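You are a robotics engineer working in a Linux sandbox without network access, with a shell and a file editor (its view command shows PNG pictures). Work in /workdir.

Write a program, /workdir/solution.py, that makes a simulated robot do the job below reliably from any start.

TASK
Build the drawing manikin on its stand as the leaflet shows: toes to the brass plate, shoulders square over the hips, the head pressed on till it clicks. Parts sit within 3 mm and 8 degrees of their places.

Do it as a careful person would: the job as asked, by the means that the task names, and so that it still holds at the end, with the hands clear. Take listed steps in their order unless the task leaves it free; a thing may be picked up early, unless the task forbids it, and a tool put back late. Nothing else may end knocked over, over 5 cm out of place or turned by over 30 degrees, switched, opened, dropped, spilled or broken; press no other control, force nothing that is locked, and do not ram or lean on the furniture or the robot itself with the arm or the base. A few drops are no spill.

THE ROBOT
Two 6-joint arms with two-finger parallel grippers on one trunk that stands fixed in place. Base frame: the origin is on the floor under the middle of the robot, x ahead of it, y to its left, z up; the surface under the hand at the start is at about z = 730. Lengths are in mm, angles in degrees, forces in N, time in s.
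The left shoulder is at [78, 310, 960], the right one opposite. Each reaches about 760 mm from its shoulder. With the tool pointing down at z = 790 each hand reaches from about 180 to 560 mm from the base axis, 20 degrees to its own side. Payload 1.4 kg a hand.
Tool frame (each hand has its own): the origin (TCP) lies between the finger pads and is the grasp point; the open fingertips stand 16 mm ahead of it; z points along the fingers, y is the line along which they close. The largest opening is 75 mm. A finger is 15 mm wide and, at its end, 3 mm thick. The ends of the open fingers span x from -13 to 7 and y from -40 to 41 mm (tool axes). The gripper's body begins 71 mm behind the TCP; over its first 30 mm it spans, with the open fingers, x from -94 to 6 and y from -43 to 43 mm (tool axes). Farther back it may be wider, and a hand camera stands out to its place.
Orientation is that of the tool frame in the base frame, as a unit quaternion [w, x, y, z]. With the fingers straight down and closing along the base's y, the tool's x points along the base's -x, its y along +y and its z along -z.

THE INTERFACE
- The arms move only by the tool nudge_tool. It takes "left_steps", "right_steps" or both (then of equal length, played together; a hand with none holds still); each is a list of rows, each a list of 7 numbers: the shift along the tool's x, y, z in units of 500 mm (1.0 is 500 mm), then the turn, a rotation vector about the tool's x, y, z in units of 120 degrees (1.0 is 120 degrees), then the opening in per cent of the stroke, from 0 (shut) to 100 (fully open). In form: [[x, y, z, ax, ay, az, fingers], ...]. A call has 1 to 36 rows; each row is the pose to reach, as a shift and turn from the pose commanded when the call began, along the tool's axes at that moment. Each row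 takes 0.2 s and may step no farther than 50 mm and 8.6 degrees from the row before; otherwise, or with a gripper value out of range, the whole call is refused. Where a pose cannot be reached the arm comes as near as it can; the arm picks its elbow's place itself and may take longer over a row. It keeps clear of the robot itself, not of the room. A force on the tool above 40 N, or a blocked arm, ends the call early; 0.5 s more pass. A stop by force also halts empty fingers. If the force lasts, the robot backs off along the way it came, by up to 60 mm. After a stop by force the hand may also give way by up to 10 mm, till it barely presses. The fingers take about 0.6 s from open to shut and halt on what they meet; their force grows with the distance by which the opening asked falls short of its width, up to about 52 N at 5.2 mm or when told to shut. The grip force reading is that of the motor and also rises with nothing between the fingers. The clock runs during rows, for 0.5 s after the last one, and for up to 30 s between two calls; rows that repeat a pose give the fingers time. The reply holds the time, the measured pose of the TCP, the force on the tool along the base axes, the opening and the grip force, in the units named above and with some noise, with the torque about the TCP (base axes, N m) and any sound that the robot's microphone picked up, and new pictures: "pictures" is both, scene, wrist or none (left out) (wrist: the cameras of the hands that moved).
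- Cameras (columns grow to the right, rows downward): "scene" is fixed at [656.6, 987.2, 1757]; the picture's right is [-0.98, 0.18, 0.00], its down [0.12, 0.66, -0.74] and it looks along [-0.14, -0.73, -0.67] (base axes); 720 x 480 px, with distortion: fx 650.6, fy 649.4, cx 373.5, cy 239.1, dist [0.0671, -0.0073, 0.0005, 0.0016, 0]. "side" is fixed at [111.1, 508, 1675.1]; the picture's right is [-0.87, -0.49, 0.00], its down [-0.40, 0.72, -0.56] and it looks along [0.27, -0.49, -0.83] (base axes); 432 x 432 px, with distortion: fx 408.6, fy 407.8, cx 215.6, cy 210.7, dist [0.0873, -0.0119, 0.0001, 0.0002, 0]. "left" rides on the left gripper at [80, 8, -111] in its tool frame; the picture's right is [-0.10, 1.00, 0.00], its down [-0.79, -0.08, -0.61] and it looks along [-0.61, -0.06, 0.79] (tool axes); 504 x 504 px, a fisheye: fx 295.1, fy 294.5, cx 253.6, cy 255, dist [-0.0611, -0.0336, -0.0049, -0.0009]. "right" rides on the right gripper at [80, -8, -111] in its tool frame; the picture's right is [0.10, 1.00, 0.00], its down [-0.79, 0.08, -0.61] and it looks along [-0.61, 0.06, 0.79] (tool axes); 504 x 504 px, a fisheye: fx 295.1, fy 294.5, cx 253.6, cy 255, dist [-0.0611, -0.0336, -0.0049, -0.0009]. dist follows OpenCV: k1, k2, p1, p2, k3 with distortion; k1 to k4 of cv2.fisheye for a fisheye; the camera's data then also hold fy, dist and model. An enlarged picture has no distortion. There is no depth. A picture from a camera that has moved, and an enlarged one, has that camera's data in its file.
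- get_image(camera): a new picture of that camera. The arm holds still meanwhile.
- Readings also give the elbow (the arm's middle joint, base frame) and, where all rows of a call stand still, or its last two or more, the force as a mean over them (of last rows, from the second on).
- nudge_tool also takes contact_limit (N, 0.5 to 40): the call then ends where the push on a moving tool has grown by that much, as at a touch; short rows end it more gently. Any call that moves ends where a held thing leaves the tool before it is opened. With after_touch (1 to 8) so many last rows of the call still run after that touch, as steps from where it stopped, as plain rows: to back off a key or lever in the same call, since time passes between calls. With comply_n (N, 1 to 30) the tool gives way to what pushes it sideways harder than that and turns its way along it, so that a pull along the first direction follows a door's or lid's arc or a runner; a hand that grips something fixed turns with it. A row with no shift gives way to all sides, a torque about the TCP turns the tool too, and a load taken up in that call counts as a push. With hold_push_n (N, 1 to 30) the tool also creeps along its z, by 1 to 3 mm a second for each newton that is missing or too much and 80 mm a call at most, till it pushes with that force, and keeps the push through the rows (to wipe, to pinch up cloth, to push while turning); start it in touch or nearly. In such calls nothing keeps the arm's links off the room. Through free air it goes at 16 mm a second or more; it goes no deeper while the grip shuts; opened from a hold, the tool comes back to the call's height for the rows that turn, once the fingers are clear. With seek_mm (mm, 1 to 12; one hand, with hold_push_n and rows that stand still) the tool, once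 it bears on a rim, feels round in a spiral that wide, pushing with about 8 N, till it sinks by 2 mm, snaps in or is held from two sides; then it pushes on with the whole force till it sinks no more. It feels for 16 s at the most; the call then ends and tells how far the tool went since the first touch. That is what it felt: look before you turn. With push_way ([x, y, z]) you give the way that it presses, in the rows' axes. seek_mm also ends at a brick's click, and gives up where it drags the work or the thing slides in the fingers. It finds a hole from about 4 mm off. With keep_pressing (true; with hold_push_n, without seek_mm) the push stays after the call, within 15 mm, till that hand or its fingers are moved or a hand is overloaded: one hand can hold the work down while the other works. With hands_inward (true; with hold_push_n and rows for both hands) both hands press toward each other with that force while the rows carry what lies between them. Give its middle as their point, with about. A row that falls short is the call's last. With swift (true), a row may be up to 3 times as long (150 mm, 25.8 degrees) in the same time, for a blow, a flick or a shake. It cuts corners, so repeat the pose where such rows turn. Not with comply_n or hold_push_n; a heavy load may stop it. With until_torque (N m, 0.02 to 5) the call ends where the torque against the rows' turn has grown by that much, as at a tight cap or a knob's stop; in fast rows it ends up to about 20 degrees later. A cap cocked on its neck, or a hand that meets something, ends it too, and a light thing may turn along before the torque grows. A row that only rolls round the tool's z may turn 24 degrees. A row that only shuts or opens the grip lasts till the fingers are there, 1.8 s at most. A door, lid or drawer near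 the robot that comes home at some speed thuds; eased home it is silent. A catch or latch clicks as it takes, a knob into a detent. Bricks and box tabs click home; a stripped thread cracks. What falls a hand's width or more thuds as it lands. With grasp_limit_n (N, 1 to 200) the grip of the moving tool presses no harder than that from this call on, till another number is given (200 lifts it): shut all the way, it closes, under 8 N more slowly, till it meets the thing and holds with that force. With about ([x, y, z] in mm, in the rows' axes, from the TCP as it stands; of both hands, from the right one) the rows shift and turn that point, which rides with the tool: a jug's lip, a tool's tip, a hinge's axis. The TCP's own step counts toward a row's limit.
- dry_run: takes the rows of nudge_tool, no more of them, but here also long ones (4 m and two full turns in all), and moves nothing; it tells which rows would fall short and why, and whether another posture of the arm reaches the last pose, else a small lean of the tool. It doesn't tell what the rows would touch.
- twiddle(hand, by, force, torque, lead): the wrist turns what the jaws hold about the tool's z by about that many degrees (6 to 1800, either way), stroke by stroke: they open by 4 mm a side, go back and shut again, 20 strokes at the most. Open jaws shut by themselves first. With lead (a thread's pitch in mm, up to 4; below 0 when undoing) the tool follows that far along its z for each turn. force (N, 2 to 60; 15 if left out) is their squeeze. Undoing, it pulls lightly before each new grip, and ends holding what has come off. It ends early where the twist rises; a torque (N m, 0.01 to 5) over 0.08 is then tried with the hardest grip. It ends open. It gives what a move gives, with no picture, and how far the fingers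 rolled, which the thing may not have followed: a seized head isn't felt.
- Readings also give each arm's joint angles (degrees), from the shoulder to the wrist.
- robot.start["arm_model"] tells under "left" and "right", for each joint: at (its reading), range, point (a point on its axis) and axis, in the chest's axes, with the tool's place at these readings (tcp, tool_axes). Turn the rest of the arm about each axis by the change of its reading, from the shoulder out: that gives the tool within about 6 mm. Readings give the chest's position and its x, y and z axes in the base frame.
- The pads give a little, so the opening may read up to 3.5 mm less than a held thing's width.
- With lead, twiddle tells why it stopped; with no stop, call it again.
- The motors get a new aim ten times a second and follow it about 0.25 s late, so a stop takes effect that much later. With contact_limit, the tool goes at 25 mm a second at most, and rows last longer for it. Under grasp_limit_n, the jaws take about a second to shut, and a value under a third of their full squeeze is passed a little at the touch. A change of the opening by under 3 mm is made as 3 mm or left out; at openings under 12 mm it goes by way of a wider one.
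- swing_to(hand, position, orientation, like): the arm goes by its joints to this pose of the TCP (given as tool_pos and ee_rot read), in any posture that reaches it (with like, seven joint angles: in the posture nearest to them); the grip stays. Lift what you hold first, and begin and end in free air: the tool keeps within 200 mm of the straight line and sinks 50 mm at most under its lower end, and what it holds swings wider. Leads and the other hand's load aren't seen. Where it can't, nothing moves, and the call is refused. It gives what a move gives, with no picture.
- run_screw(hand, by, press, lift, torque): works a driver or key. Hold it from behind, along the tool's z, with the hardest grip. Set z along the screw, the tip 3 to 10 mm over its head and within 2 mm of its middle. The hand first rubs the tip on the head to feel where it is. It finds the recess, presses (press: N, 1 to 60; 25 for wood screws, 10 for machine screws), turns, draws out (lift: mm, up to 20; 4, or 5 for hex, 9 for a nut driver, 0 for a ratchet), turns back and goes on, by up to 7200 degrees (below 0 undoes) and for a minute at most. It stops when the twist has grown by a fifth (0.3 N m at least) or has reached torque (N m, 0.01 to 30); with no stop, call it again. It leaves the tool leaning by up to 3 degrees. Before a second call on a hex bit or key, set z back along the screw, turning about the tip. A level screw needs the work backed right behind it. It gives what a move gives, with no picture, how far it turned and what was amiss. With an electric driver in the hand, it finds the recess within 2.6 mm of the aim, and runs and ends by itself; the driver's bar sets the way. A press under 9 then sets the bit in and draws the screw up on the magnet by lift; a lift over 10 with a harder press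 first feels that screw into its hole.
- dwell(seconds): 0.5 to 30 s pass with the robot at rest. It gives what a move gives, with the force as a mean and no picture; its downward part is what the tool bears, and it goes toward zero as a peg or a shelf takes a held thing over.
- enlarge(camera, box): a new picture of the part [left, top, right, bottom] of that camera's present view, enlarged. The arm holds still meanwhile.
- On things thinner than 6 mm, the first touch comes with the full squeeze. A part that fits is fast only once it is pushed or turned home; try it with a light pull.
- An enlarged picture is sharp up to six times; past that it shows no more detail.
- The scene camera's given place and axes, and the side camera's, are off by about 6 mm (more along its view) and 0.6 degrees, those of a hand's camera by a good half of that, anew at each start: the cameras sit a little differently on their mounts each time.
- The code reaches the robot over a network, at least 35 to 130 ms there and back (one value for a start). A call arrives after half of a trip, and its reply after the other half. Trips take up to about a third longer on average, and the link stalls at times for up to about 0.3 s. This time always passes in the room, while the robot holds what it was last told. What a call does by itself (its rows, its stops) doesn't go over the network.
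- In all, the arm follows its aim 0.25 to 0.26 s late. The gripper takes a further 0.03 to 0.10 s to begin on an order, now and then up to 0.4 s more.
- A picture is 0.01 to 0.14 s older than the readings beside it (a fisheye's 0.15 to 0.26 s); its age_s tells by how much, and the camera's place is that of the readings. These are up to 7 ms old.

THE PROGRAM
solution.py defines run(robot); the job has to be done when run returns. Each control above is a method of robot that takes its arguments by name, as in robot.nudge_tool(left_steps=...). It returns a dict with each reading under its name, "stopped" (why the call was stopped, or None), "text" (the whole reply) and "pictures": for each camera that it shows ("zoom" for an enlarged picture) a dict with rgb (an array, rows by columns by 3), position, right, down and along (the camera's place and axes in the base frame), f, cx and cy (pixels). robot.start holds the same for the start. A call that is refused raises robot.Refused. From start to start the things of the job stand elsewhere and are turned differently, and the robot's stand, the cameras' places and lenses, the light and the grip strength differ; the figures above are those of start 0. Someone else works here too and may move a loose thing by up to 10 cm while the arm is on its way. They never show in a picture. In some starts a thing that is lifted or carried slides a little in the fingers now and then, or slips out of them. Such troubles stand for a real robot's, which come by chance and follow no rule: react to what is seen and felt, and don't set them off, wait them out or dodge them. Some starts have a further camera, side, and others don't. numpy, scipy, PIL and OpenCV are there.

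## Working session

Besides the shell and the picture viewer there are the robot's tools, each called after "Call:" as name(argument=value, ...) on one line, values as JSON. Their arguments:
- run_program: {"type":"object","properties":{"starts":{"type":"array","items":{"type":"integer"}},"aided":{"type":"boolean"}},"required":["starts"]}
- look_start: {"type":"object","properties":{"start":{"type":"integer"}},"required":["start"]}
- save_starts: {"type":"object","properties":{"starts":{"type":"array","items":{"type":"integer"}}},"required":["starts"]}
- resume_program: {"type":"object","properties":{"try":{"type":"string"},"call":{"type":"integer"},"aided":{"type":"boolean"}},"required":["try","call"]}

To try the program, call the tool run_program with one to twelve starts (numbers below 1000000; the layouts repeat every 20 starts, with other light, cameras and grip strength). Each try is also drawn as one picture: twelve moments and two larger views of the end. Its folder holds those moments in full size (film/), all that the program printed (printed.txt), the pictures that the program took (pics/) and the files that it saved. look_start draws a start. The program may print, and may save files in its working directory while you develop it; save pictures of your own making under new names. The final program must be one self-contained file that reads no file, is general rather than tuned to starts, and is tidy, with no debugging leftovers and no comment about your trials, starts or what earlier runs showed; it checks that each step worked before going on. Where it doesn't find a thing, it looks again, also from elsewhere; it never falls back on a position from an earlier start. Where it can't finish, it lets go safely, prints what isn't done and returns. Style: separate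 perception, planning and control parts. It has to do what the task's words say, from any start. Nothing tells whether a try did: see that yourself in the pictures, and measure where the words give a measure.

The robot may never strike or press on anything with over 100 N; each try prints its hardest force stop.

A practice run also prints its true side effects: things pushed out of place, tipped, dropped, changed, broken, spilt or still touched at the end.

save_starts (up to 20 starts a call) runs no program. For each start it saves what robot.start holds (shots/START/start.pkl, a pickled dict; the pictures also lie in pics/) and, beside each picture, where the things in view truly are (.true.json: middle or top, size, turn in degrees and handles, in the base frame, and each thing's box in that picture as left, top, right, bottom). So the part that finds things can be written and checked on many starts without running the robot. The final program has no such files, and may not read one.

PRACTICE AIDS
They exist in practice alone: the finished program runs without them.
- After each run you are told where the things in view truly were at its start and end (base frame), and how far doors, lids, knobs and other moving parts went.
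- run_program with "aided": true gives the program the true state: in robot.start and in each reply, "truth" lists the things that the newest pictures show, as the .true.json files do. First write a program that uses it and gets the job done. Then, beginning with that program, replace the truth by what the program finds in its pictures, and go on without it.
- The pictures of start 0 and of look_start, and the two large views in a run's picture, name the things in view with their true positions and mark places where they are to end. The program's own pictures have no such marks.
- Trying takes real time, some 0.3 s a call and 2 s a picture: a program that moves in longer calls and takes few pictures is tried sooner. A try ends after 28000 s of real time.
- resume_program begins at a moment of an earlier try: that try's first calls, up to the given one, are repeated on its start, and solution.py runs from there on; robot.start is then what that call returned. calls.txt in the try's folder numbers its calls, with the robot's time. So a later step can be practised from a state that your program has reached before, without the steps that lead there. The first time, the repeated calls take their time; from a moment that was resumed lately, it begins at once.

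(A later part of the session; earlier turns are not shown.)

Call:
run_program(starts=[72,73,74,75,76,77,78,79,80,81,82,83], aided=false)

```text
start 72: the program ran to its end; ended at 4987 s after 1632 calls; force stops 0; side effects: none; picture: runs/044_start72/film.png
truly, at the start (base frame, mm): manikin shin middle [544.0, 136.0, 792.0], turned -90.0 degrees; manikin thigh middle [555.0, 199.0, 788.0], turned -90.0 degrees; manikin upper arm middle [455.0, 136.0, 776.0], turned -90.0 degrees; manikin forearm middle [455.0, 201.0, 770.0], turned -90.0 degrees; manikin hand middle [455.0, 266.0, 764.0], turned -90.0 degrees; manikin shin middle [544.0, -94.0, 792.0], turned -90.0 degrees; manikin thigh middle [555.0, -157.0, 788.0], turned -90.0 degrees; manikin upper arm middle [455.0, -94.0, 776.0], turned -90.0 degrees; manikin forearm middle [455.0, -159.0, 770.0], turned -90.0 degrees; manikin hand middle [455.0, -224.0, 764.0], turned -90.0 degrees; manikin hips middle [555.0, 276.0, 777.0], turned -90.0 degrees; manikin waist middle [373.0, 171.0, 751.0], turned -90.0 degrees; manikin chest middle [555.0, -264.0, 785.0], turned -90.0 degrees; manikin head middle [373.0, -129.0, 764.0], turned 180.0 degrees; rinsing cup middle [375.0, 441.0, 763.0], turned -90.0 degrees; clamp knob middle [365.0, 536.0, 750.0], turned 180.0 degrees
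truly, at the end (base frame, mm): manikin shin middle [509.0, 39.0, 814.0], turned -91.0 degrees; manikin thigh middle [520.0, 39.0, 896.0], turned -122.0 degrees; manikin upper arm middle [520.0, 82.0, 1071.0], turned -89.0 degrees; manikin forearm middle [519.0, 108.0, 1112.0], turned -73.0 degrees; manikin hand middle [519.0, 128.0, 1141.0], turned -90.0 degrees; manikin shin middle [509.0, 2.0, 814.0], turned -88.0 degrees; manikin thigh middle [520.0, 3.0, 896.0], turned 4.0 degrees; manikin upper arm middle [520.0, -40.0, 1071.0], turned -90.0 degrees; manikin forearm middle [520.0, -66.0, 1112.0], turned -107.0 degrees; manikin hand middle [520.0, -86.0, 1142.0], turned -89.0 degrees; manikin hips middle [520.0, 21.0, 963.0], turned -90.0 degrees; manikin waist middle [520.0, 21.0, 973.0], turned -105.0 degrees; manikin chest middle [520.0, 21.0, 1025.0], turned -90.0 degrees; manikin head middle [520.0, 21.0, 1076.0], turned 166.0 degrees; rinsing cup middle [375.0, 441.0, 763.0], turned -90.0 degrees; canvas clamp middle [487.0, 481.0, 753.0], turned -90.0 degrees
The manikin is built.

start 73: the program ran to its end; ended at 4270 s after 1461 calls; force stops 0; side effects: none; picture: runs/044_start73/film.png
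truly, at the start (base frame, mm): manikin shin middle [544.0, 136.0, 792.0], turned -90.0 degrees; manikin thigh middle [555.0, 199.0, 788.0], turned -90.0 degrees; manikin upper arm middle [455.0, 136.0, 776.0], turned -90.0 degrees; manikin forearm middle [455.0, 201.0, 770.0], turned -90.0 degrees; manikin hand middle [455.0, 266.0, 764.0], turned -90.0 degrees; manikin shin middle [544.0, -94.0, 792.0], turned -90.0 degrees; manikin thigh middle [555.0, -157.0, 788.0], turned -90.0 degrees; manikin upper arm middle [455.0, -94.0, 776.0], turned -90.0 degrees; manikin forearm middle [455.0, -159.0, 770.0], turned -90.0 degrees; manikin hand middle [455.0, -224.0, 764.0], turned -90.0 degrees; manikin hips middle [555.0, 276.0, 777.0], turned -90.0 degrees; manikin waist middle [373.0, 171.0, 751.0], turned -90.0 degrees; manikin chest middle [555.0, -264.0, 785.0], turned -90.0 degrees; manikin head middle [373.0, -129.0, 764.0], turned 180.0 degrees; rinsing cup middle [375.0, 441.0, 763.0], turned -90.0 degrees; clamp knob middle [365.0, 536.0, 750.0], turned 180.0 degrees
truly, at the end (base frame, mm): manikin shin middle [509.0, 39.0, 814.0], turned -90.0 degrees; manikin thigh middle [520.0, 39.0, 896.0], turned -120.0 degrees; manikin upper arm middle [520.0, 82.0, 1071.0], turned -89.0 degrees; manikin forearm middle [520.0, 108.0, 1112.0], turned -74.0 degrees; manikin hand middle [519.0, 128.0, 1141.0], turned -92.0 degrees; manikin shin middle [509.0, 3.0, 814.0], turned -90.0 degrees; manikin thigh middle [520.0, 2.0, 896.0], turned -15.0 degrees; manikin upper arm middle [520.0, -40.0, 1071.0], turned -91.0 degrees; manikin forearm middle [520.0, -66.0, 1112.0], turned -128.0 degrees; manikin hand middle [520.0, -86.0, 1142.0], turned -89.0 degrees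; manikin hips middle [520.0, 21.0, 963.0], turned -90.0 degrees; manikin waist middle [520.0, 21.0, 973.0], turned -128.0 degrees; manikin chest middle [520.0, 21.0, 1025.0], turned -90.0 degrees; manikin head middle [520.0, 21.0, 1076.0], turned -136.0 degrees; rinsing cup middle [375.0, 441.0, 763.0], turned -90.0 degrees; canvas clamp middle [487.0, 481.0, 753.0], turned -90.0 degrees
The manikin is built.

start 74: the program ran to its end; ended at 4011 s after 1416 calls; force stops 0; side effects: none; picture: runs/044_start74/film.png
truly, at the start (base frame, mm): manikin shin middle [544.0, 136.0, 792.0], turned -90.0 degrees; manikin thigh middle [555.0, 199.0, 788.0], turned -90.0 degrees; manikin upper arm middle [455.0, 136.0, 776.0], turned -90.0 degrees; manikin forearm middle [455.0, 201.0, 770.0], turned -90.0 degrees; manikin hand middle [455.0, 266.0, 764.0], turned -90.0 degrees; manikin shin middle [544.0, -94.0, 792.0], turned -90.0 degrees; manikin thigh middle [555.0, -157.0, 788.0], turned -90.0 degrees; manikin upper arm middle [455.0, -94.0, 776.0], turned -90.0 degrees; manikin forearm middle [455.0, -159.0, 770.0], turned -90.0 degrees; manikin hand middle [455.0, -224.0, 764.0], turned -90.0 degrees; manikin hips middle [555.0, 276.0, 777.0], turned -90.0 degrees; manikin waist middle [373.0, 171.0, 751.0], turned -90.0 degrees; manikin chest middle [555.0, -264.0, 785.0], turned -90.0 degrees; manikin head middle [373.0, -129.0, 764.0], turned 180.0 degrees; rinsing cup middle [375.0, 441.0, 763.0], turned -90.0 degrees; clamp knob middle [365.0, 536.0, 750.0], turned 180.0 degrees
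truly, at the end (base frame, mm): manikin shin middle [509.0, 39.0, 814.0], turned -90.0 degrees; manikin thigh middle [520.0, 39.0, 896.0], turned -106.0 degrees; manikin upper arm middle [520.0, 82.0, 1071.0], turned -91.0 degrees; manikin forearm middle [520.0, 108.0, 1112.0], turned -75.0 degrees; manikin hand middle [520.0, 128.0, 1141.0], turned -91.0 degrees; manikin shin middle [509.0, 3.0, 814.0], turned -90.0 degrees; manikin thigh middle [520.0, 3.0, 896.0], turned -16.0 degrees; manikin upper arm middle [520.0, -40.0, 1071.0], turned -92.0 degrees; manikin forearm middle [520.0, -66.0, 1112.0], turned -110.0 degrees; manikin hand middle [519.0, -87.0, 1142.0], turned -88.0 degrees; manikin hips middle [520.0, 21.0, 963.0], turned -90.0 degrees; manikin waist middle [520.0, 21.0, 973.0], turned -115.0 degrees; manikin chest middle [520.0, 21.0, 1025.0], turned -90.0 degrees; manikin head middle [520.0, 21.0, 1076.0], turned -137.0 degrees; rinsing cup middle [375.0, 441.0, 763.0], turned -90.0 degrees; canvas clamp middle [487.0, 481.0, 753.0], turned -90.0 degrees
The manikin is built.

start 75: the program ran to its end; ended at 3913 s after 1357 calls; force stops 0; side effects: none; picture: runs/044_start75/film.png
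truly, at the start (base frame, mm): manikin shin middle [544.0, 136.0, 792.0], turned -90.0 degrees; manikin thigh middle [555.0, 199.0, 788.0], turned -90.0 degrees; manikin upper arm middle [455.0, 136.0, 776.0], turned -90.0 degrees; manikin forearm middle [455.0, 201.0, 770.0], turned -90.0 degrees; manikin hand middle [455.0, 266.0, 764.0], turned -90.0 degrees; manikin shin middle [544.0, -94.0, 792.0], turned -90.0 degrees; manikin thigh middle [555.0, -157.0, 788.0], turned -90.0 degrees; manikin upper arm middle [455.0, -94.0, 776.0], turned -90.0 degrees; manikin forearm middle [455.0, -159.0, 770.0], turned -90.0 degrees; manikin hand middle [455.0, -224.0, 764.0], turned -90.0 degrees; manikin hips middle [555.0, 276.0, 777.0], turned -90.0 degrees; manikin waist middle [373.0, 171.0, 751.0], turned -90.0 degrees; manikin chest middle [555.0, -264.0, 785.0], turned -90.0 degrees; manikin head middle [373.0, -129.0, 764.0], turned 180.0 degrees; rinsing cup middle [375.0, 441.0, 763.0], turned -90.0 degrees; clamp knob middle [365.0, 536.0, 750.0], turned 180.0 degrees
truly, at the end (base frame, mm): manikin shin middle [509.0, 39.0, 814.0], turned -90.0 degrees; manikin thigh middle [520.0, 39.0, 896.0], turned -120.0 degrees; manikin upper arm middle [520.0, 82.0, 1071.0], turned -90.0 degrees; manikin forearm middle [520.0, 108.0, 1112.0], turned -90.0 degrees; manikin hand middle [520.0, 128.0, 1142.0], turned -91.0 degrees; manikin shin middle [509.0, 3.0, 814.0], turned -90.0 degrees; manikin thigh middle [520.0, 3.0, 896.0], turned -30.0 degrees; manikin upper arm middle [520.0, -40.0, 1071.0], turned -91.0 degrees; manikin forearm middle [520.0, -66.0, 1112.0], turned -108.0 degrees; manikin hand middle [519.0, -86.0, 1142.0], turned -90.0 degrees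; manikin hips middle [520.0, 21.0, 963.0], turned -90.0 degrees; manikin waist middle [520.0, 21.0, 973.0], turned -89.0 degrees; manikin chest middle [520.0, 21.0, 1025.0], turned -90.0 degrees; manikin head middle [520.0, 21.0, 1076.0], turned -135.0 degrees; rinsing cup middle [375.0, 441.0, 763.0], turned -90.0 degrees; canvas clamp middle [487.0, 481.0, 753.0], turned -90.0 degrees
The manikin is built.

start 76: the program ran to its end; ended at 4688 s after 1565 calls; force stops 0; side effects: none; picture: runs/044_start76/film.png
truly, at the start (base frame, mm): manikin shin middle [544.0, 136.0, 792.0], turned -90.0 degrees; manikin thigh middle [555.0, 199.0, 788.0], turned -90.0 degrees; manikin upper arm middle [455.0, 136.0, 776.0], turned -90.0 degrees; manikin forearm middle [455.0, 201.0, 770.0], turned -90.0 degrees; manikin hand middle [455.0, 266.0, 764.0], turned -90.0 degrees; manikin shin middle [544.0, -94.0, 792.0], turned -90.0 degrees; manikin thigh middle [555.0, -157.0, 788.0], turned -90.0 degrees; manikin upper arm middle [455.0, -94.0, 776.0], turned -90.0 degrees; manikin forearm middle [455.0, -159.0, 770.0], turned -90.0 degrees; manikin hand middle [455.0, -224.0, 764.0], turned -90.0 degrees; manikin hips middle [555.0, 276.0, 777.0], turned -90.0 degrees; manikin waist middle [373.0, 171.0, 751.0], turned -90.0 degrees; manikin chest middle [555.0, -264.0, 785.0], turned -90.0 degrees; manikin head middle [373.0, -129.0, 764.0], turned 180.0 degrees; rinsing cup middle [375.0, 441.0, 763.0], turned -90.0 degrees; clamp knob middle [365.0, 536.0, 750.0], turned 180.0 degrees
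truly, at the end (base frame, mm): manikin shin middle [509.0, 39.0, 814.0], turned -90.0 degrees; manikin thigh middle [520.0, 39.0, 896.0], turned -105.0 degrees; manikin upper arm middle [520.0, 82.0, 1071.0], turned -59.0 degrees; manikin forearm middle [520.0, 108.0, 1112.0], turned -75.0 degrees; manikin hand middle [520.0, 128.0, 1142.0], turned -92.0 degrees; manikin shin middle [509.0, 3.0, 814.0], turned -90.0 degrees; manikin thigh middle [520.0, 3.0, 896.0], turned -17.0 degrees; manikin upper arm middle [519.0, -40.0, 1071.0], turned -91.0 degrees; manikin forearm middle [519.0, -66.0, 1112.0], turned -94.0 degrees; manikin hand middle [519.0, -86.0, 1142.0], turned -88.0 degrees; manikin hips middle [520.0, 21.0, 963.0], turned -90.0 degrees; manikin waist middle [520.0, 21.0, 973.0], turned -112.0 degrees; manikin chest middle [520.0, 21.0, 1025.0], turned -90.0 degrees; manikin head middle [520.0, 21.0, 1076.0], turned 164.0 degrees; rinsing cup middle [375.0, 441.0, 763.0], turned -90.0 degrees; canvas clamp middle [487.0, 481.0, 753.0], turned -90.0 degrees
The manikin is built.

start 77: the program ran to its end; ended at 4036 s after 1469 calls; force stops 0; side effects: none; picture: runs/044_start77/film.png
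truly, at the start (base frame, mm): manikin shin middle [544.0, 136.0, 792.0], turned -90.0 degrees; manikin thigh middle [555.0, 199.0, 788.0], turned -90.0 degrees; manikin upper arm middle [455.0, 136.0, 776.0], turned -90.0 degrees; manikin forearm middle [455.0, 201.0, 770.0], turned -90.0 degrees; manikin hand middle [455.0, 266.0, 764.0], turned -90.0 degrees; manikin shin middle [544.0, -94.0, 792.0], turned -90.0 degrees; manikin thigh middle [555.0, -157.0, 788.0], turned -90.0 degrees; manikin upper arm middle [455.0, -94.0, 776.0], turned -90.0 degrees; manikin forearm middle [455.0, -159.0, 770.0], turned -90.0 degrees; manikin hand middle [455.0, -224.0, 764.0], turned -90.0 degrees; manikin hips middle [555.0, 276.0, 777.0], turned -90.0 degrees; manikin waist middle [373.0, 171.0, 751.0], turned -90.0 degrees; manikin chest middle [555.0, -264.0, 785.0], turned -90.0 degrees; manikin head middle [373.0, -129.0, 764.0], turned 180.0 degrees; rinsing cup middle [375.0, 441.0, 763.0], turned -90.0 degrees; manikin parts board middle [485.0, -99.0, 741.0], turned -90.0 degrees
truly, at the end (base frame, mm): manikin shin middle [509.0, 39.0, 814.0], turned -90.0 degrees; manikin thigh middle [520.0, 39.0, 896.0], turned -120.0 degrees; manikin upper arm middle [520.0, 82.0, 1071.0], turned -91.0 degrees; manikin forearm middle [520.0, 108.0, 1112.0], turned -79.0 degrees; manikin hand middle [520.0, 128.0, 1141.0], turned -90.0 degrees; manikin shin middle [509.0, 3.0, 814.0], turned -90.0 degrees; manikin thigh middle [520.0, 3.0, 896.0], turned -16.0 degrees; manikin upper arm middle [520.0, -40.0, 1071.0], turned -89.0 degrees; manikin forearm middle [519.0, -66.0, 1112.0], turned -108.0 degrees; manikin hand middle [519.0, -86.0, 1142.0], turned -88.0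 degrees; manikin hips middle [520.0, 21.0, 963.0], turned -90.0 degrees; manikin waist middle [520.0, 21.0, 973.0], turned -91.0 degrees; manikin chest middle [520.0, 21.0, 1025.0], turned -90.0 degrees; manikin head middle [520.0, 21.0, 1076.0], turned -136.0 degrees; rinsing cup middle [375.0, 441.0, 763.0], turned -90.0 degrees; canvas clamp middle [487.0, 481.0, 753.0], turned -90.0 degrees
hips: the hips is not where it was
The manikin is built.

start 78: the program ran to its end; ended at 4279 s after 1456 calls; force stops 0; side effects: none; picture: runs/044_start78/film.png
truly, at the start (base frame, mm): manikin shin middle [544.0, 136.0, 792.0], turned -90.0 degrees; manikin thigh middle [555.0, 199.0, 788.0], turned -90.0 degrees; manikin upper arm middle [455.0, 136.0, 776.0], turned -90.0 degrees; manikin forearm middle [455.0, 201.0, 770.0], turned -90.0 degrees; manikin hand middle [455.0, 266.0, 764.0], turned -90.0 degrees; manikin shin middle [544.0, -94.0, 792.0], turned -90.0 degrees; manikin thigh middle [555.0, -157.0, 788.0], turned -90.0 degrees; manikin upper arm middle [455.0, -94.0, 776.0], turned -90.0 degrees; manikin forearm middle [455.0, -159.0, 770.0], turned -90.0 degrees; manikin hand middle [455.0, -224.0, 764.0], turned -90.0 degrees; manikin hips middle [555.0, 276.0, 777.0], turned -90.0 degrees; manikin waist middle [373.0, 171.0, 751.0], turned -90.0 degrees; manikin chest middle [555.0, -264.0, 785.0], turned -90.0 degrees; manikin head middle [373.0, -129.0, 764.0], turned 180.0 degrees; rinsing cup middle [375.0, 441.0, 763.0], turned -90.0 degrees; clamp knob middle [365.0, 536.0, 750.0], turned 180.0 degrees
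truly, at the end (base frame, mm): manikin shin middle [509.0, 39.0, 814.0], turned -89.0 degrees; manikin thigh middle [520.0, 39.0, 896.0], turned -121.0 degrees; manikin upper arm middle [520.0, 82.0, 1071.0], turned -98.0 degrees; manikin forearm middle [520.0, 108.0, 1111.0], turned -79.0 degrees; manikin hand middle [520.0, 128.0, 1141.0], turned -96.0 degrees; manikin shin middle [509.0, 3.0, 814.0], turned -90.0 degrees; manikin thigh middle [520.0, 3.0, 896.0], turned -16.0 degrees; manikin upper arm middle [519.0, -40.0, 1071.0], turned -90.0 degrees; manikin forearm middle [518.0, -66.0, 1112.0], turned -104.0 degrees; manikin hand middle [517.0, -86.0, 1142.0], turned -89.0 degrees; manikin hips middle [520.0, 21.0, 963.0], turned -90.0 degrees; manikin waist middle [520.0, 21.0, 973.0], turned -92.0 degrees; manikin chest middle [520.0, 21.0, 1025.0], turned -91.0 degrees; manikin head middle [520.0, 21.0, 1076.0], turned 164.0 degrees; rinsing cup middle [375.0, 441.0, 763.0], turned -90.0 degrees; canvas clamp middle [487.0, 481.0, 753.0], turned -90.0 degrees
The manikin is built.

start 79: the program ran to its end; ended at 4067 s after 1439 calls; force stops 0; side effects: none; picture: runs/044_start79/film.png
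truly, at the start (base frame, mm): manikin shin middle [544.0, 136.0, 792.0], turned -90.0 degrees; manikin thigh middle [555.0, 199.0, 788.0], turned -90.0 degrees; manikin upper arm middle [455.0, 136.0, 776.0], turned -90.0 degrees; manikin forearm middle [455.0, 201.0, 770.0], turned -90.0 degrees; manikin hand middle [455.0, 266.0, 764.0], turned -90.0 degrees; manikin shin middle [544.0, -94.0, 792.0], turned -90.0 degrees; manikin thigh middle [555.0, -157.0, 788.0], turned -90.0 degrees; manikin upper arm middle [455.0, -94.0, 776.0], turned -90.0 degrees; manikin forearm middle [455.0, -159.0, 770.0], turned -90.0 degrees; manikin hand middle [455.0, -224.0, 764.0], turned -90.0 degrees; manikin hips middle [555.0, 276.0, 777.0], turned -90.0 degrees; manikin waist middle [373.0, 171.0, 751.0], turned -90.0 degrees; manikin chest middle [555.0, -264.0, 785.0], turned -90.0 degrees; manikin head middle [373.0, -129.0, 764.0], turned 180.0 degrees; rinsing cup middle [375.0, 441.0, 763.0], turned -90.0 degrees; clamp knob middle [365.0, 536.0, 750.0], turned 180.0 degrees
truly, at the end (base frame, mm): manikin shin middle [509.0, 39.0, 814.0], turned -90.0 degrees; manikin thigh middle [520.0, 39.0, 896.0], turned -119.0 degrees; manikin upper arm middle [520.0, 82.0, 1071.0], turned -89.0 degrees; manikin forearm middle [520.0, 108.0, 1112.0], turned -86.0 degrees; manikin hand middle [521.0, 128.0, 1141.0], turned -91.0 degrees; manikin shin middle [509.0, 3.0, 814.0], turned -90.0 degrees; manikin thigh middle [520.0, 3.0, 896.0], turned -28.0 degrees; manikin upper arm middle [520.0, -40.0, 1071.0], turned -102.0 degrees; manikin forearm middle [520.0, -66.0, 1112.0], turned -104.0 degrees; manikin hand middle [520.0, -86.0, 1142.0], turned -89.0 degrees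; manikin hips middle [520.0, 21.0, 963.0], turned -90.0 degrees; manikin waist middle [520.0, 21.0, 973.0], turned -102.0 degrees; manikin chest middle [520.0, 21.0, 1025.0], turned -90.0 degrees; manikin head middle [520.0, 21.0, 1076.0], turned -135.0 degrees; rinsing cup middle [375.0, 441.0, 763.0], turned -90.0 degrees; canvas clamp middle [487.0, 481.0, 753.0], turned -90.0 degrees
The manikin is built.

start 80: the program ran to its end; ended at 4170 s after 1457 calls; force stops 0; side effects: none; picture: runs/044_start80/film.png
truly, at the start (base frame, mm): manikin shin middle [544.0, 136.0, 792.0], turned -90.0 degrees; manikin thigh middle [555.0, 199.0, 788.0], turned -90.0 degrees; manikin upper arm middle [455.0, 136.0, 776.0], turned -90.0 degrees; manikin forearm middle [455.0, 201.0, 770.0], turned -90.0 degrees; manikin hand middle [455.0, 266.0, 764.0], turned -90.0 degrees; manikin shin middle [544.0, -94.0, 792.0], turned -90.0 degrees; manikin thigh middle [555.0, -157.0, 788.0], turned -90.0 degrees; manikin upper arm middle [455.0, -94.0, 776.0], turned -90.0 degrees; manikin forearm middle [455.0, -159.0, 770.0], turned -90.0 degrees; manikin hand middle [455.0, -224.0, 764.0], turned -90.0 degrees; manikin hips middle [555.0, 276.0, 777.0], turned -90.0 degrees; manikin waist middle [373.0, 171.0, 751.0], turned -90.0 degrees; manikin chest middle [555.0, -264.0, 785.0], turned -90.0 degrees; manikin head middle [373.0, -129.0, 764.0], turned 180.0 degrees; rinsing cup middle [375.0, 441.0, 763.0], turned -90.0 degrees; clamp knob middle [365.0, 536.0, 750.0], turned 180.0 degrees
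truly, at the end (base frame, mm): manikin shin middle [509.0, 39.0, 814.0], turned -90.0 degrees; manikin thigh middle [520.0, 39.0, 896.0], turned -120.0 degrees; manikin upper arm middle [521.0, 82.0, 1071.0], turned -88.0 degrees; manikin forearm middle [521.0, 108.0, 1112.0], turned -73.0 degrees; manikin hand middle [522.0, 128.0, 1141.0], turned -91.0 degrees; manikin shin middle [509.0, 3.0, 814.0], turned -90.0 degrees; manikin thigh middle [520.0, 2.0, 896.0], turned -30.0 degrees; manikin upper arm middle [520.0, -41.0, 1071.0], turned -103.0 degrees; manikin forearm middle [520.0, -67.0, 1112.0], turned -104.0 degrees; manikin hand middle [520.0, -87.0, 1141.0], turned -89.0 degrees; manikin hips middle [520.0, 21.0, 963.0], turned -90.0 degrees; manikin waist middle [520.0, 21.0, 973.0], turned -103.0 degrees; manikin chest middle [520.0, 21.0, 1025.0], turned -90.0 degrees; manikin head middle [520.0, 21.0, 1076.0], turned -135.0 degrees; rinsing cup middle [375.0, 441.0, 763.0], turned -90.0 degrees; canvas clamp middle [487.0, 481.0, 753.0], turned -90.0 degrees
The manikin is built.

start 81: the program ran to its end; ended at 3781 s after 1359 calls; force stops 0; side effects: none; picture: runs/044_start81/film.png
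truly, at the start (base frame, mm): manikin shin middle [544.0, 136.0, 792.0], turned -90.0 degrees; manikin thigh middle [555.0, 199.0, 788.0], turned -90.0 degrees; manikin upper arm middle [455.0, 136.0, 776.0], turned -90.0 degrees; manikin forearm middle [455.0, 201.0, 770.0], turned -90.0 degrees; manikin hand middle [455.0, 266.0, 764.0], turned -90.0 degrees; manikin shin middle [544.0, -94.0, 792.0], turned -90.0 degrees; manikin thigh middle [555.0, -157.0, 788.0], turned -90.0 degrees; manikin upper arm middle [455.0, -94.0, 776.0], turned -90.0 degrees; manikin forearm middle [455.0, -159.0, 770.0], turned -90.0 degrees; manikin hand middle [455.0, -224.0, 764.0], turned -90.0 degrees; manikin hips middle [555.0, 276.0, 777.0], turned -90.0 degrees; manikin waist middle [373.0, 171.0, 751.0], turned -90.0 degrees; manikin chest middle [555.0, -264.0, 785.0], turned -90.0 degrees; manikin head middle [373.0, -129.0, 764.0], turned 180.0 degrees; rinsing cup middle [375.0, 441.0, 763.0], turned -90.0 degrees; clamp knob middle [365.0, 536.0, 750.0], turned 180.0 degrees
truly, at the end (base frame, mm): manikin shin middle [509.0, 39.0, 814.0], turned -90.0 degrees; manikin thigh middle [520.0, 39.0, 896.0], turned -123.0 degrees; manikin upper arm middle [520.0, 82.0, 1071.0], turned -90.0 degrees; manikin forearm middle [520.0, 108.0, 1112.0], turned -73.0 degrees; manikin hand middle [521.0, 128.0, 1142.0], turned -93.0 degrees; manikin shin middle [509.0, 3.0, 814.0], turned -90.0 degrees; manikin thigh middle [520.0, 3.0, 896.0], turned -30.0 degrees; manikin upper arm middle [520.0, -40.0, 1071.0], turned -91.0 degrees; manikin forearm middle [520.0, -66.0, 1112.0], turned -108.0 degrees; manikin hand middle [520.0, -86.0, 1142.0], turned -88.0 degrees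; manikin hips middle [520.0, 21.0, 963.0], turned -90.0 degrees; manikin waist middle [520.0, 21.0, 973.0], turned -103.0 degrees; manikin chest middle [520.0, 21.0, 1025.0], turned -90.0 degrees; manikin head middle [520.0, 21.0, 1076.0], turned -135.0 degrees; rinsing cup middle [375.0, 441.0, 763.0], turned -90.0 degrees; canvas clamp middle [487.0, 481.0, 753.0], turned -90.0 degrees
The manikin is built.

start 82: the program ran to its end; ended at 4582 s after 1532 calls; force stops 0; side effects: none; picture: runs/044_start82/film.png
truly, at the start (base frame, mm): manikin shin middle [544.0, 136.0, 792.0], turned -90.0 degrees; manikin thigh middle [555.0, 199.0, 788.0], turned -90.0 degrees; manikin upper arm middle [455.0, 136.0, 776.0], turned -90.0 degrees; manikin forearm middle [455.0, 201.0, 770.0], turned -90.0 degrees; manikin hand middle [455.0, 266.0, 764.0], turned -90.0 degrees; manikin shin middle [544.0, -94.0, 792.0], turned -90.0 degrees; manikin thigh middle [555.0, -157.0, 788.0], turned -90.0 degrees; manikin upper arm middle [455.0, -94.0, 776.0], turned -90.0 degrees; manikin forearm middle [455.0, -159.0, 770.0], turned -90.0 degrees; manikin hand middle [455.0, -224.0, 764.0], turned -90.0 degrees; manikin hips middle [555.0, 276.0, 777.0], turned -90.0 degrees; manikin waist middle [373.0, 171.0, 751.0], turned -90.0 degrees; manikin chest middle [555.0, -264.0, 785.0], turned -90.0 degrees; manikin head middle [373.0, -129.0, 764.0], turned 180.0 degrees; rinsing cup middle [375.0, 441.0, 763.0], turned -90.0 degrees; clamp knob middle [365.0, 536.0, 750.0], turned 180.0 degrees
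truly, at the end (base frame, mm): manikin shin middle [510.0, 39.0, 814.0], turned -89.0 degrees; manikin thigh middle [520.0, 39.0, 896.0], turned -120.0 degrees; manikin upper arm middle [520.0, 82.0, 1071.0], turned -90.0 degrees; manikin forearm middle [520.0, 108.0, 1112.0], turned -74.0 degrees; manikin hand middle [521.0, 128.0, 1141.0], turned -92.0 degrees; manikin shin middle [510.0, 3.0, 814.0], turned -89.0 degrees; manikin thigh middle [520.0, 3.0, 896.0], turned -30.0 degrees; manikin upper arm middle [520.0, -40.0, 1071.0], turned -91.0 degrees; manikin forearm middle [519.0, -66.0, 1112.0], turned -109.0 degrees; manikin hand middle [519.0, -86.0, 1142.0], turned -87.0 degrees; manikin hips middle [520.0, 21.0, 963.0], turned -90.0 degrees; manikin waist middle [520.0, 21.0, 973.0], turned -106.0 degrees; manikin chest middle [520.0, 21.0, 1025.0], turned -90.0 degrees; manikin head middle [520.0, 21.0, 1076.0], turned -136.0 degrees; rinsing cup middle [375.0, 441.0, 763.0], turned -90.0 degrees; canvas clamp middle [487.0, 481.0, 753.0], turned -90.0 degrees
The manikin is built.

start 83: the program ran to its end; ended at 4630 s after 1526 calls; force stops 0; side effects: none; picture: runs/044_start83/film.png
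truly, at the start (base frame, mm): manikin shin middle [544.0, 136.0, 792.0], turned -90.0 degrees; manikin thigh middle [555.0, 199.0, 788.0], turned -90.0 degrees; manikin upper arm middle [455.0, 136.0, 776.0], turned -90.0 degrees; manikin forearm middle [455.0, 201.0, 770.0], turned -90.0 degrees; manikin hand middle [455.0, 266.0, 764.0], turned -90.0 degrees; manikin shin middle [544.0, -94.0, 792.0], turned -90.0 degrees; manikin thigh middle [555.0, -157.0, 788.0], turned -90.0 degrees; manikin upper arm middle [455.0, -94.0, 776.0], turned -90.0 degrees; manikin forearm middle [455.0, -159.0, 770.0], turned -90.0 degrees; manikin hand middle [455.0, -224.0, 764.0], turned -90.0 degrees; manikin hips middle [555.0, 276.0, 777.0], turned -90.0 degrees; manikin waist middle [373.0, 171.0, 751.0], turned -90.0 degrees; manikin chest middle [555.0, -264.0, 785.0], turned -90.0 degrees; manikin head middle [373.0, -129.0, 764.0], turned 180.0 degrees; rinsing cup middle [375.0, 441.0, 763.0], turned -90.0 degrees; clamp knob middle [365.0, 536.0, 750.0], turned 180.0 degrees
truly, at the end (base frame, mm): manikin shin middle [510.0, 39.0, 814.0], turned -90.0 degrees; manikin thigh middle [520.0, 39.0, 896.0], turned -105.0 degrees; manikin upper arm middle [520.0, 82.0, 1071.0], turned -74.0 degrees; manikin forearm middle [520.0, 108.0, 1111.0], turned -71.0 degrees; manikin hand middle [520.0, 128.0, 1141.0], turned -91.0 degrees; manikin shin middle [510.0, 3.0, 814.0], turned -90.0 degrees; manikin thigh middle [520.0, 3.0, 896.0], turned -30.0 degrees; manikin upper arm middle [520.0, -40.0, 1071.0], turned -91.0 degrees; manikin forearm middle [520.0, -66.0, 1112.0], turned -109.0 degrees; manikin hand middle [520.0, -86.0, 1142.0], turned -90.0 degrees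; manikin hips middle [520.0, 20.0, 963.0], turned -90.0 degrees; manikin waist middle [520.0, 21.0, 973.0], turned -113.0 degrees; manikin chest middle [520.0, 21.0, 1025.0], turned -90.0 degrees; manikin head middle [520.0, 21.0, 1076.0], turned -135.0 degrees; rinsing cup middle [375.0, 441.0, 763.0], turned -90.0 degrees; canvas clamp middle [487.0, 481.0, 753.0], turned -90.0 degrees
The manikin is built.
```

View /workdir/runs/044_start77/film.png

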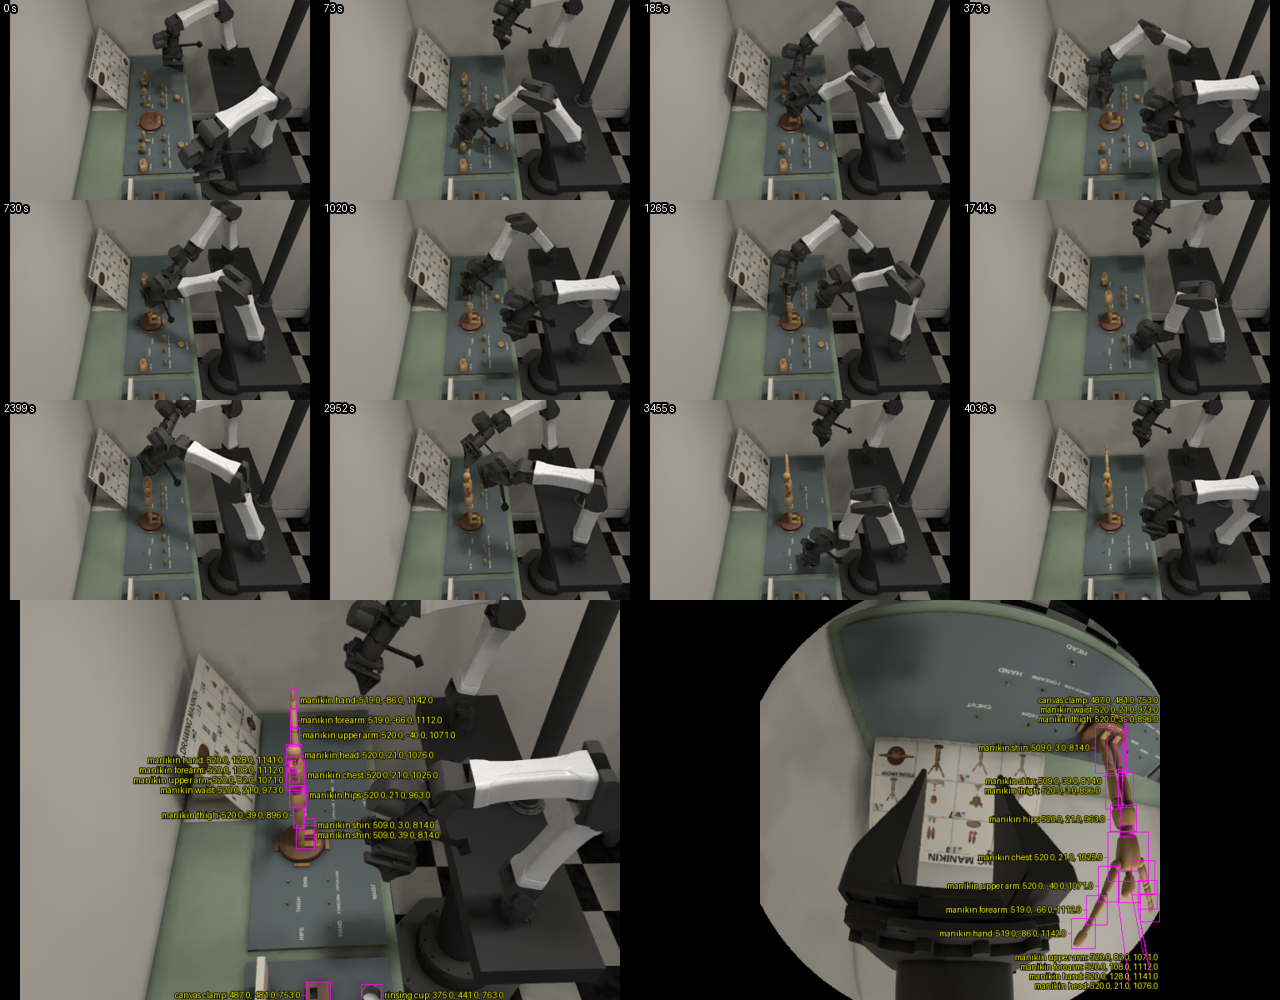

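```bash
cd /workdir && cp solution.py final_044.py && sed -n '/^class Slot/,/^# =====/p' solution.py; cat t33.py
```

```text
class Slot:
    """A place in the manikin: the kind of part that goes there, and the seats (slot, index) it rests on."""

    def __init__(self, name, kind, *seats, over=0.0):
        self.name, self.kind, self.seats, self.over = name, kind, seats, over
        self.pin = seats[0][0].kind.pin - over if seats else 0
        self.part = None

    def carrier(self):
        """The part that takes this one along when it moves."""
        below = self.seats[0][0]
        while len(self.seats) > 1 and below.seats:
            below = below.seats[0][0]
        return below.part

    def approach(self):
        """From the seat to where the part is well over its pin."""
        return self.ideal()[:3, 2] * (self.pin + HOVER / 2)

    def ideal(self):
        """Where the part's origin is in a manikin that stands quite straight."""
        if not self.seats:
            return self.part.pose
        frames = [slot.ideal() @ slot.kind.seats[index] @ moved(Z, self.over) for slot, index in self.seats]
        return between(frames[0], frames[-1], 0.5)

    def target(self):
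        """Where the part's origin has to be, given where the parts under it are now."""
        frames = [slot.part.pose @ slot.kind.seats[index] @ moved(Z, self.over) for slot, index in self.seats]
        if len(frames) == 1:
            return frames[0]
        base = self.carrier().pose
        first, second = (origin(inv(base) @ T @ moved(Z, self.pin)) for T in frames)
        across = first - second
        return base @ frame((first + second) / 2 - self.pin * Z, Z * np.arctan2(-across[0], across[1]) / RAD)

    def error(self, part):
        """The part's shift and turn from its place, less any turn that leaves it the same."""
        error = twist(inv(self.target()) @ part.pose)
        error[5] = wrap(error[5], part.kind.period) if part.kind.period else 0
        return error


def sits(error, share=1.0):
    """Whether a part that is so far from its place is within that share of the tolerance."""
    return norm(error[:3]) < 3 * share and norm(error[3:]) < 8 * share


def leaflet():
    """The stand, and the slots in the order in which the leaflet fills them."""
    def pair(name, kind, seats):
        return [Slot(f"{side} {name}", kind, seat) for side, seat in zip(("right", "left"), seats)]

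    stand = Slot("stand", STAND)
    shins = pair("shin", SHIN, [(stand, 0), (stand, 1)])
    thighs = pair("thigh", THIGH, [(shin, 0) for shin in shins])
    hips = Slot("hips", HIPS, *[(thigh, 0) for thigh in thighs])
    waist = Slot("waist", WAIST, (hips, 0))
    chest = Slot("chest", CHEST, (hips, 0), over=origin(WAIST.seats[0])[2])
    head = Slot("head", HEAD, (chest, 2))
    arms = pair("upper arm", UPPER_ARM, [(chest, 0), (chest, 1)])
    forearms = pair("forearm", FOREARM, [(arm, 0) for arm in arms])
    hands = pair("hand", HAND, [(forearm, 0) for forearm in forearms])
    return stand, [*shins, *thighs, hips, waist, chest, head, *arms, *forearms, *hands]


def attitude(yaw, pitch):
    """The tool pointing down, swung forward by pitch and then about the vertical by yaw."""
    return turned(Z, yaw) @ turned(Y, 180 - np.asarray(pitch))


def gripper_skin(width):
    return np.concatenate([PALM.skin] + [shape.skin + side * width / 2 * Y for side, shape in FINGERS.items()])


def link_points(hand, joints):
    """Points along the forearm and the wrist."""
    points = hand.linkage.chain(hand.true_joints(joints))[1]
    shares = np.linspace(0, 1, 6)[:, None]
    return np.concatenate([points[..., 2:3, :] * (1 - shares) + points[..., 3:4, :] * shares, points[..., 4:, :]], -2)


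def strain(hand, joints):
    """Grows as joints near their ends, the elbow straightens or the wrist's axes line up."""
    margin = np.minimum(joints - hand.linkage.low, hand.linkage.high - joints)
    return (ramp(margin, 14, 0) ** 2).sum(-1) * 8 + 8 * ramp(joints[..., 2], 65, 25) ** 2 \
        + 6 * ramp(np.abs(joints[..., 4] - 90), 55, 85) ** 2


def repetition(world, tool):
    """Grows the more this pose of a tool is like those that have been tried in vain."""
    return sum(4 * ramp(norm(difference(tried, tool)), 40, 10) for tried in world.tried)


class Room:
    """What one hand has to keep clear of."""

    def __init__(self, world, hand, without=(), other_at=None):
        self.hand, self.floor = hand, origin(world.board.pose)[2]
        things = [part for part in world.parts if part not in without and part is not hand.held]
        points = [apply(part.pose, part.shape.skin) for part in things]
        self.things = cKDTree(np.concatenate([np.zeros((1, 3)), world.pegs] + points))
        self.back, self.span = world.high[0] + 70, (world.low[1] - 55, world.high[1] + 55)
        self.plate = hand.linkage.points[1, ::2] + PLATE
        other = world.other(hand)
        joints, width, carried = other_at or (other.joints, other.width, other.carried())
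        self.links = cKDTree(link_points(other, joints))
        self.gripper = cKDTree(apply(other.tool_at(joints), np.r_[gripper_skin(width), carried]))

    def distance(self, points, radius=0.0, ease=1.0):
        """How far the nearest of these points is from anything, up to FAR; their heights count ease-fold."""
        height = points[:, 2] - self.floor
        bound = FAR + radius
        return min((height * ease).min(), bound, (self.back + 0.6 * height - points[:, 0]).min(),
                   norm(np.maximum(points[:, ::2] - self.plate, 0)).min(),
                   self.things.query(points, distance_upper_bound=bound)[0].min(),
                   self.gripper.query(points, distance_upper_bound=bound + 10)[0].min() - 10,
                   self.links.query(points[::3], distance_upper_bound=bound + LINK_RADIUS)[0].min() - LINK_RADIUS
                   ) - radius

    def straying(self, joints):
        """How far the hand reaches down beside the parts' area, where other things may stand."""
        points = apply(self.hand.tool_at(joints), PALM.skin)
        beside = np.maximum(self.span[0] - points[:, 1], points[:, 1] - self.span[1])
        return max(np.minimum(beside, self.floor + 170 - points[:, 2]).max(), 0)

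    def clearance(self, joints, skin, reaching=False):
        """For each posture of the arm, how far it and these points on its tool are from anything.

        Fingertips that are reaching for a part may come close to the board.
        """
        ease = 1 + 3 * reaching * ramp(skin[:, 2], -20, 10)
        return np.array([min(self.distance(apply(tool, skin), ease=ease), self.distance(links, LINK_RADIUS))
                         for tool, links in zip(self.hand.tool_at(joints), link_points(self.hand, joints))])


def joint_line(hand, start, stop, spacing):
    """Postures between two, such that the hand goes about that far from one to the next."""
    a, b = hand.linkage.pose(np.array([start, stop]))
    gap = difference(a, b)
    length = max(norm(gap[:3]), 3 * norm(gap[3:]), 3 * np.abs(stop - start).max())
    return np.linspace(start, stop, int(length / spacing) + 2)


def plan_route(world, hand, goal):
    """Postures that lead from the present one to the goal, well clear of everything."""
    room = Room(world, hand)
    skin = np.r_[gripper_skin(hand.width), hand.carried()]
    ends = np.array([hand.joints, goal])
    out = hand.outward
    offsets = np.array([(0, 0, 0), (0, 0, 40), (0, 0, 90), (0, 0, 150), (-50, 0, 30), (-110, 0, 60), (-150, 0, 130),
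                        (-30, 70 * out, 40), (-90, 110 * out, 90)], float)
    needs = np.minimum(room.clearance(ends, skin) - 1.5, 24)
    stubs = []
    for end, need in zip(ends, needs):
        vias, miss = hand.solve(frame(offsets) @ hand.tool_at(end), end)
        stubs.append([])
        for via, length in zip(vias[miss < 25], norm(offsets[miss < 25])):
            clear = room.clearance(joint_line(hand, end, via, 18), skin)
            if clear.min() >= need:
                stubs[-1].append((via, length, clear[-1]))
    pairs = sorted(itertools.product(*stubs), key=lambda pair: pair[0][1] + pair[1][1])
    best, route = 8.0, None
    for (first, _, first_clear), (second, _, second_clear) in pairs:
        if min(first_clear, second_clear) > best:
            clear = room.clearance(joint_line(hand, first, second, 22), skin).min()
            if clear > best:
                best, route = clear, [first, second, goal]
            if best >= 22:
                break
    if route is None:
        raise Trouble(f"the {hand.side} hand finds no clear way")
    return route


class Stance:
    """A way for a hand to stand around a part: where its tool is, and along which line it comes and goes."""

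    def __init__(self, grasp, joints, way, width, opening, cost):
        self.grasp, self.joints, self.way = grasp, joints, way
        self.width, self.opening, self.cost = width, opening, cost


def underside(part, pose):
    return apply(pose, part.shape.points)[:, 2].min()


def stances(world, hand, part, pose, lift, grasps, width, most_strain=6):
    """For each grasp (the tool in the part's frame), the stance around the part at this pose, or None.

    The hand has to reach as well when the part is lifted from there.
    """
    room = Room(world, hand, without=[part])
    room.floor = min(room.floor, underside(part, pose))
    joints, miss = hand.solve(pose @ grasps, hand.home)
    lifted, short = hand.solve(frame(lift) @ pose @ grasps, joints)
    strains = np.maximum(strain(hand, joints), strain(hand, lifted))
    own = cKDTree(part.shape.skin)
    top = part.shape.points[:, 2].max()
    found = [None] * len(grasps)
    for i in np.flatnonzero((np.maximum(miss, short) < 0.5) & (strains < most_strain)):
        options = []
        for opening in np.unique(np.minimum([width + 12, width + 22], STROKE)):
            skin = gripper_skin(opening)
            around = min(room.clearance(joints[i:i + 1], skin, reaching=True)[0],
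                         own.query(apply(grasps[i], skin), distance_upper_bound=FAR)[0].min() + 5)
            options.append((around, opening, skin))
        around, opening, skin = max(options, key=lambda option: option[0])
        if around < 3:
            continue
        options = []
        for way in (-(width + 30) * grasps[i, :3, 2], (top - grasps[i, 2, 3] + 25) * Z,
                    unit(Z - grasps[i, :3, 2]) * (width + 45)):
            backed = frame(np.outer([0.3, 0.65, 1], way)) @ grasps[i]
            path, off = hand.solve(pose @ backed, joints[i])
            if off.max() < 0.5:
                clear = np.minimum(room.clearance(path, skin, reaching=True), [
                    own.query(apply(T, skin), distance_upper_bound=FAR)[0].min() + 6 for T in backed])
                options.append((min(clear.min(), around, 16) + 0.1 * clear[-1], way))
        if options:
            clear, way = max(options, key=lambda option: option[0])
            cost = (strains[i] + 14 * ramp(clear, 20, 4) ** 2 + room.straying(joints[i]) / 8
                    + ((joints[i, 4] - 90) / 60) ** 2 + (joints[i, 0] / 50) ** 2 + repetition(world, pose @ grasps[i]))
            found[i] = Stance(grasps[i], joints[i], way, width, opening, cost)
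    return found


def plan_transfer(world, part, start, goal, lift, most_cost, pitches=PITCHES):
    """The hand and its stance around the part that suit best, both for taking it at start and leaving it at goal."""
    kind, best = part.kind, (most_cost,)
    for pitch, hand, (height, depth, width, sides) in itertools.product(pitches, world.hands, kind.grips):
        depth = max(depth, FINGER_ROWS[-1][0] + 2 + underside(part, start) - apply(start, height * Z)[2])
        penalty = ((pitch - 52) / 20) ** 2 + depth / 12 + 2 * ramp(hand.outward * origin(start)[1], 0, -100)
        if penalty >= best[0]:
            continue
        yaws = np.arange(-180, 180, 15) if sides is None else np.array(sides)
        grasps = moved(Z, height) @ attitude(yaws, pitch) @ frame((2, 0, -depth))
        here = stances(world, hand, part, start, LIFT * Z, grasps, width)
        there = stances(world, hand, part, goal, lift, grasps, width) if any(here) else []
        for (first, pick), (second, place) in itertools.product(zip(yaws, here), zip(yaws, there)):
            if pick and place and (first - second) % (kind.period or 1) == 0:
                best = min(best, (pick.cost + place.cost + penalty, hand, pick), key=lambda option: option[0])
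    if len(best) == 1:
        raise Trouble(f"no hand can take the {kind.name} to its place")
    return best[1:]


def plan_mounting(world, part, start, slot, most_cost=np.inf):
    """The transfer to a slot. The wrist can press the head home only if the hand is not too level."""
    pitches = [pitch for pitch in PITCHES if 30 < pitch <= (60 if slot.kind is HEAD else 90)]
    return plan_transfer(world, part, start, slot.ideal(), slot.approach(), most_cost, pitches)


def free_poses(world, part):
    """Poses in which the part can be left on the board, each where there is most room; upright ones first."""
    others = [apply(other.pose, other.shape.skin) for other in world.parts if other is not part]
    others = cKDTree(np.concatenate([world.pegs] + others)[:, :2])
    places = np.array(list(itertools.product(*map(np.arange, world.low + 20, world.high - 20, (20, 20)))))
    for rest in [*part.kind.standing(45), *part.kind.lying(45)]:
        middle = apply(rest, part.shape.middle)[:2]
        footprint = apply(rest, part.shape.skin[::5])[:, :2] - middle
        room = others.query(places[:, None] + footprint)[0].min(1)
        best = np.argmax(np.minimum(room, 30) - places[:, 0] / 20 - np.abs(places[:, 1]) / 100)
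        if room[best] > 12:
            yield world.board.pose @ frame((*places[best] - middle, 0)) @ rest


def plan_fetching(world, part, slot):
    """The hand and stance to take a part with, and a pose to set it down in first if it is awkward where it is."""
    for most_cost in (10, np.inf):
        with contextlib.suppress(Trouble):
            return *plan_mounting(world, part, part.pose, slot, most_cost), None
        for pose in free_poses(world, part):
            with contextlib.suppress(Trouble):
                hand, stance = plan_transfer(world, part, part.pose, pose, LIFT * Z, most_cost)
                plan_mounting(world, part, pose, slot, most_cost)
                return hand, stance, pose
    raise Trouble(f"no hand can take the {part.kind.name} as it lies")


def plan_placing(world, hand, goal, lift):
    """How to turn the held part about its axis, which leaves it the same, and the hand's stance at the goal."""
    part = hand.held
    spins = np.arange(0, 360, part.kind.period or 15)
    grasps = turned(Z, spins) @ inv(part.pose) @ hand.tool.pose
    found = stances(world, hand, part, goal, lift, grasps, hand.width + 1, most_strain=9)
    if not any(found):
        raise Trouble(f"the {hand.side} hand cannot set the {part.kind.name} down as it holds it")
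    return min((pair for pair in zip(spins, found) if pair[1]), key=lambda pair: pair[1].cost)


def plan_hover(hand, tool, seed):
    """The posture with the tool at this pose, or drawn back a little toward the shoulder if that is far to reach."""
    inward = unit((hand.linkage.points[1] - origin(tool)) * [1, 1, 0])
    joints, miss = hand.solve(moved(inward, np.arange(0, 31, 5)) @ tool, seed)
    return joints[np.argmin(miss + np.maximum(strain(hand, joints), 3))]


def plan_watch(world, hand, spot, across=None, other_at=None, ignore=()):
    """A posture from which the hand's camera sees a spot closely, square to the direction across if one is given."""
    yaw, pitch, distance, lift = (grid.ravel() for grid in np.meshgrid(
        np.arange(-90, 91, 15), (35, 50, 62, 75), (190, 235, 290), (10, 25)))
    turn = attitude(yaw, pitch)
    sight = (turned(Z, yaw) @ turned(Y, lift))[:, :3, 0]
    eye = spot - distance[:, None] * sight
    tools = frame(eye) @ turn @ frame(-origin(hand.camera.rest))
    joints, miss = hand.solve(tools, hand.home)
    seen = (inv(tools @ hand.camera.rest) @ np.r_[spot, 1])[:, :3]
    below = np.arctan2(-seen[:, 1], seen[:, 2]) / RAD
    cost = strain(hand, joints) + distance / 100 + ((below - 12) / 15) ** 2 + lift / 30
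    if across is not None:
        cost += 12 * (sight @ unit(across)) ** 2
    room = Room(world, hand, other_at=other_at)
    blinds = Room(world, hand, without=ignore, other_at=other_at)
    skin = gripper_skin(STROKE)
    best = (np.inf, None)
    for i in np.argsort(cost):
        if miss[i] < 1 and cost[i] < best[0]:
            clear = room.clearance(joints[i:i + 1], skin)[0]
            line = np.linspace(eye[i], spot - 22 * sight[i], 30)
            hidden = min(blinds.things.query(line)[0].min(), blinds.gripper.query(line[:-5])[0].min())
            total = (cost[i] + 6 * ramp(clear, 40, 22) + 5 * ramp(hidden, 16, 3) + room.straying(joints[i]) / 8
                     + repetition(world, tools[i]))
            if clear > 22 and total < best[0]:
                best = (total, joints[i])
    if best[1] is None:
        raise Trouble(f"the {hand.side} hand finds no place to look from")
    return best[1]


# ======================================================================================
import re,sys,glob,numpy as np
np.set_printoptions(precision=1,suppress=True,linewidth=200)
R={}
for d in sorted(glob.glob(f'runs/{sys.argv[1]}_start*')):
    L=open(d+'/log.txt').read().split('===== left hand')[-1]
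    for m in re.finditer(r'measure_at t=\S+ c=\d+ ([a-z ]+) \[([^\]]+)\].* m (\S+)',L):
        e=np.array(m[2].split(),float); R.setdefault(m[1],[]).append((np.linalg.norm(e[:3]),np.linalg.norm(e[3:]),float(m[3])))
for k,v in R.items():
    v=np.array(v); print(f'{k:16}','mm',v[:,0].mean().round(1),v[:,0].max().round(1),'deg',v[:,1].mean().round(1),v[:,1].max().round(1),'match min',v[:,2].min())
```

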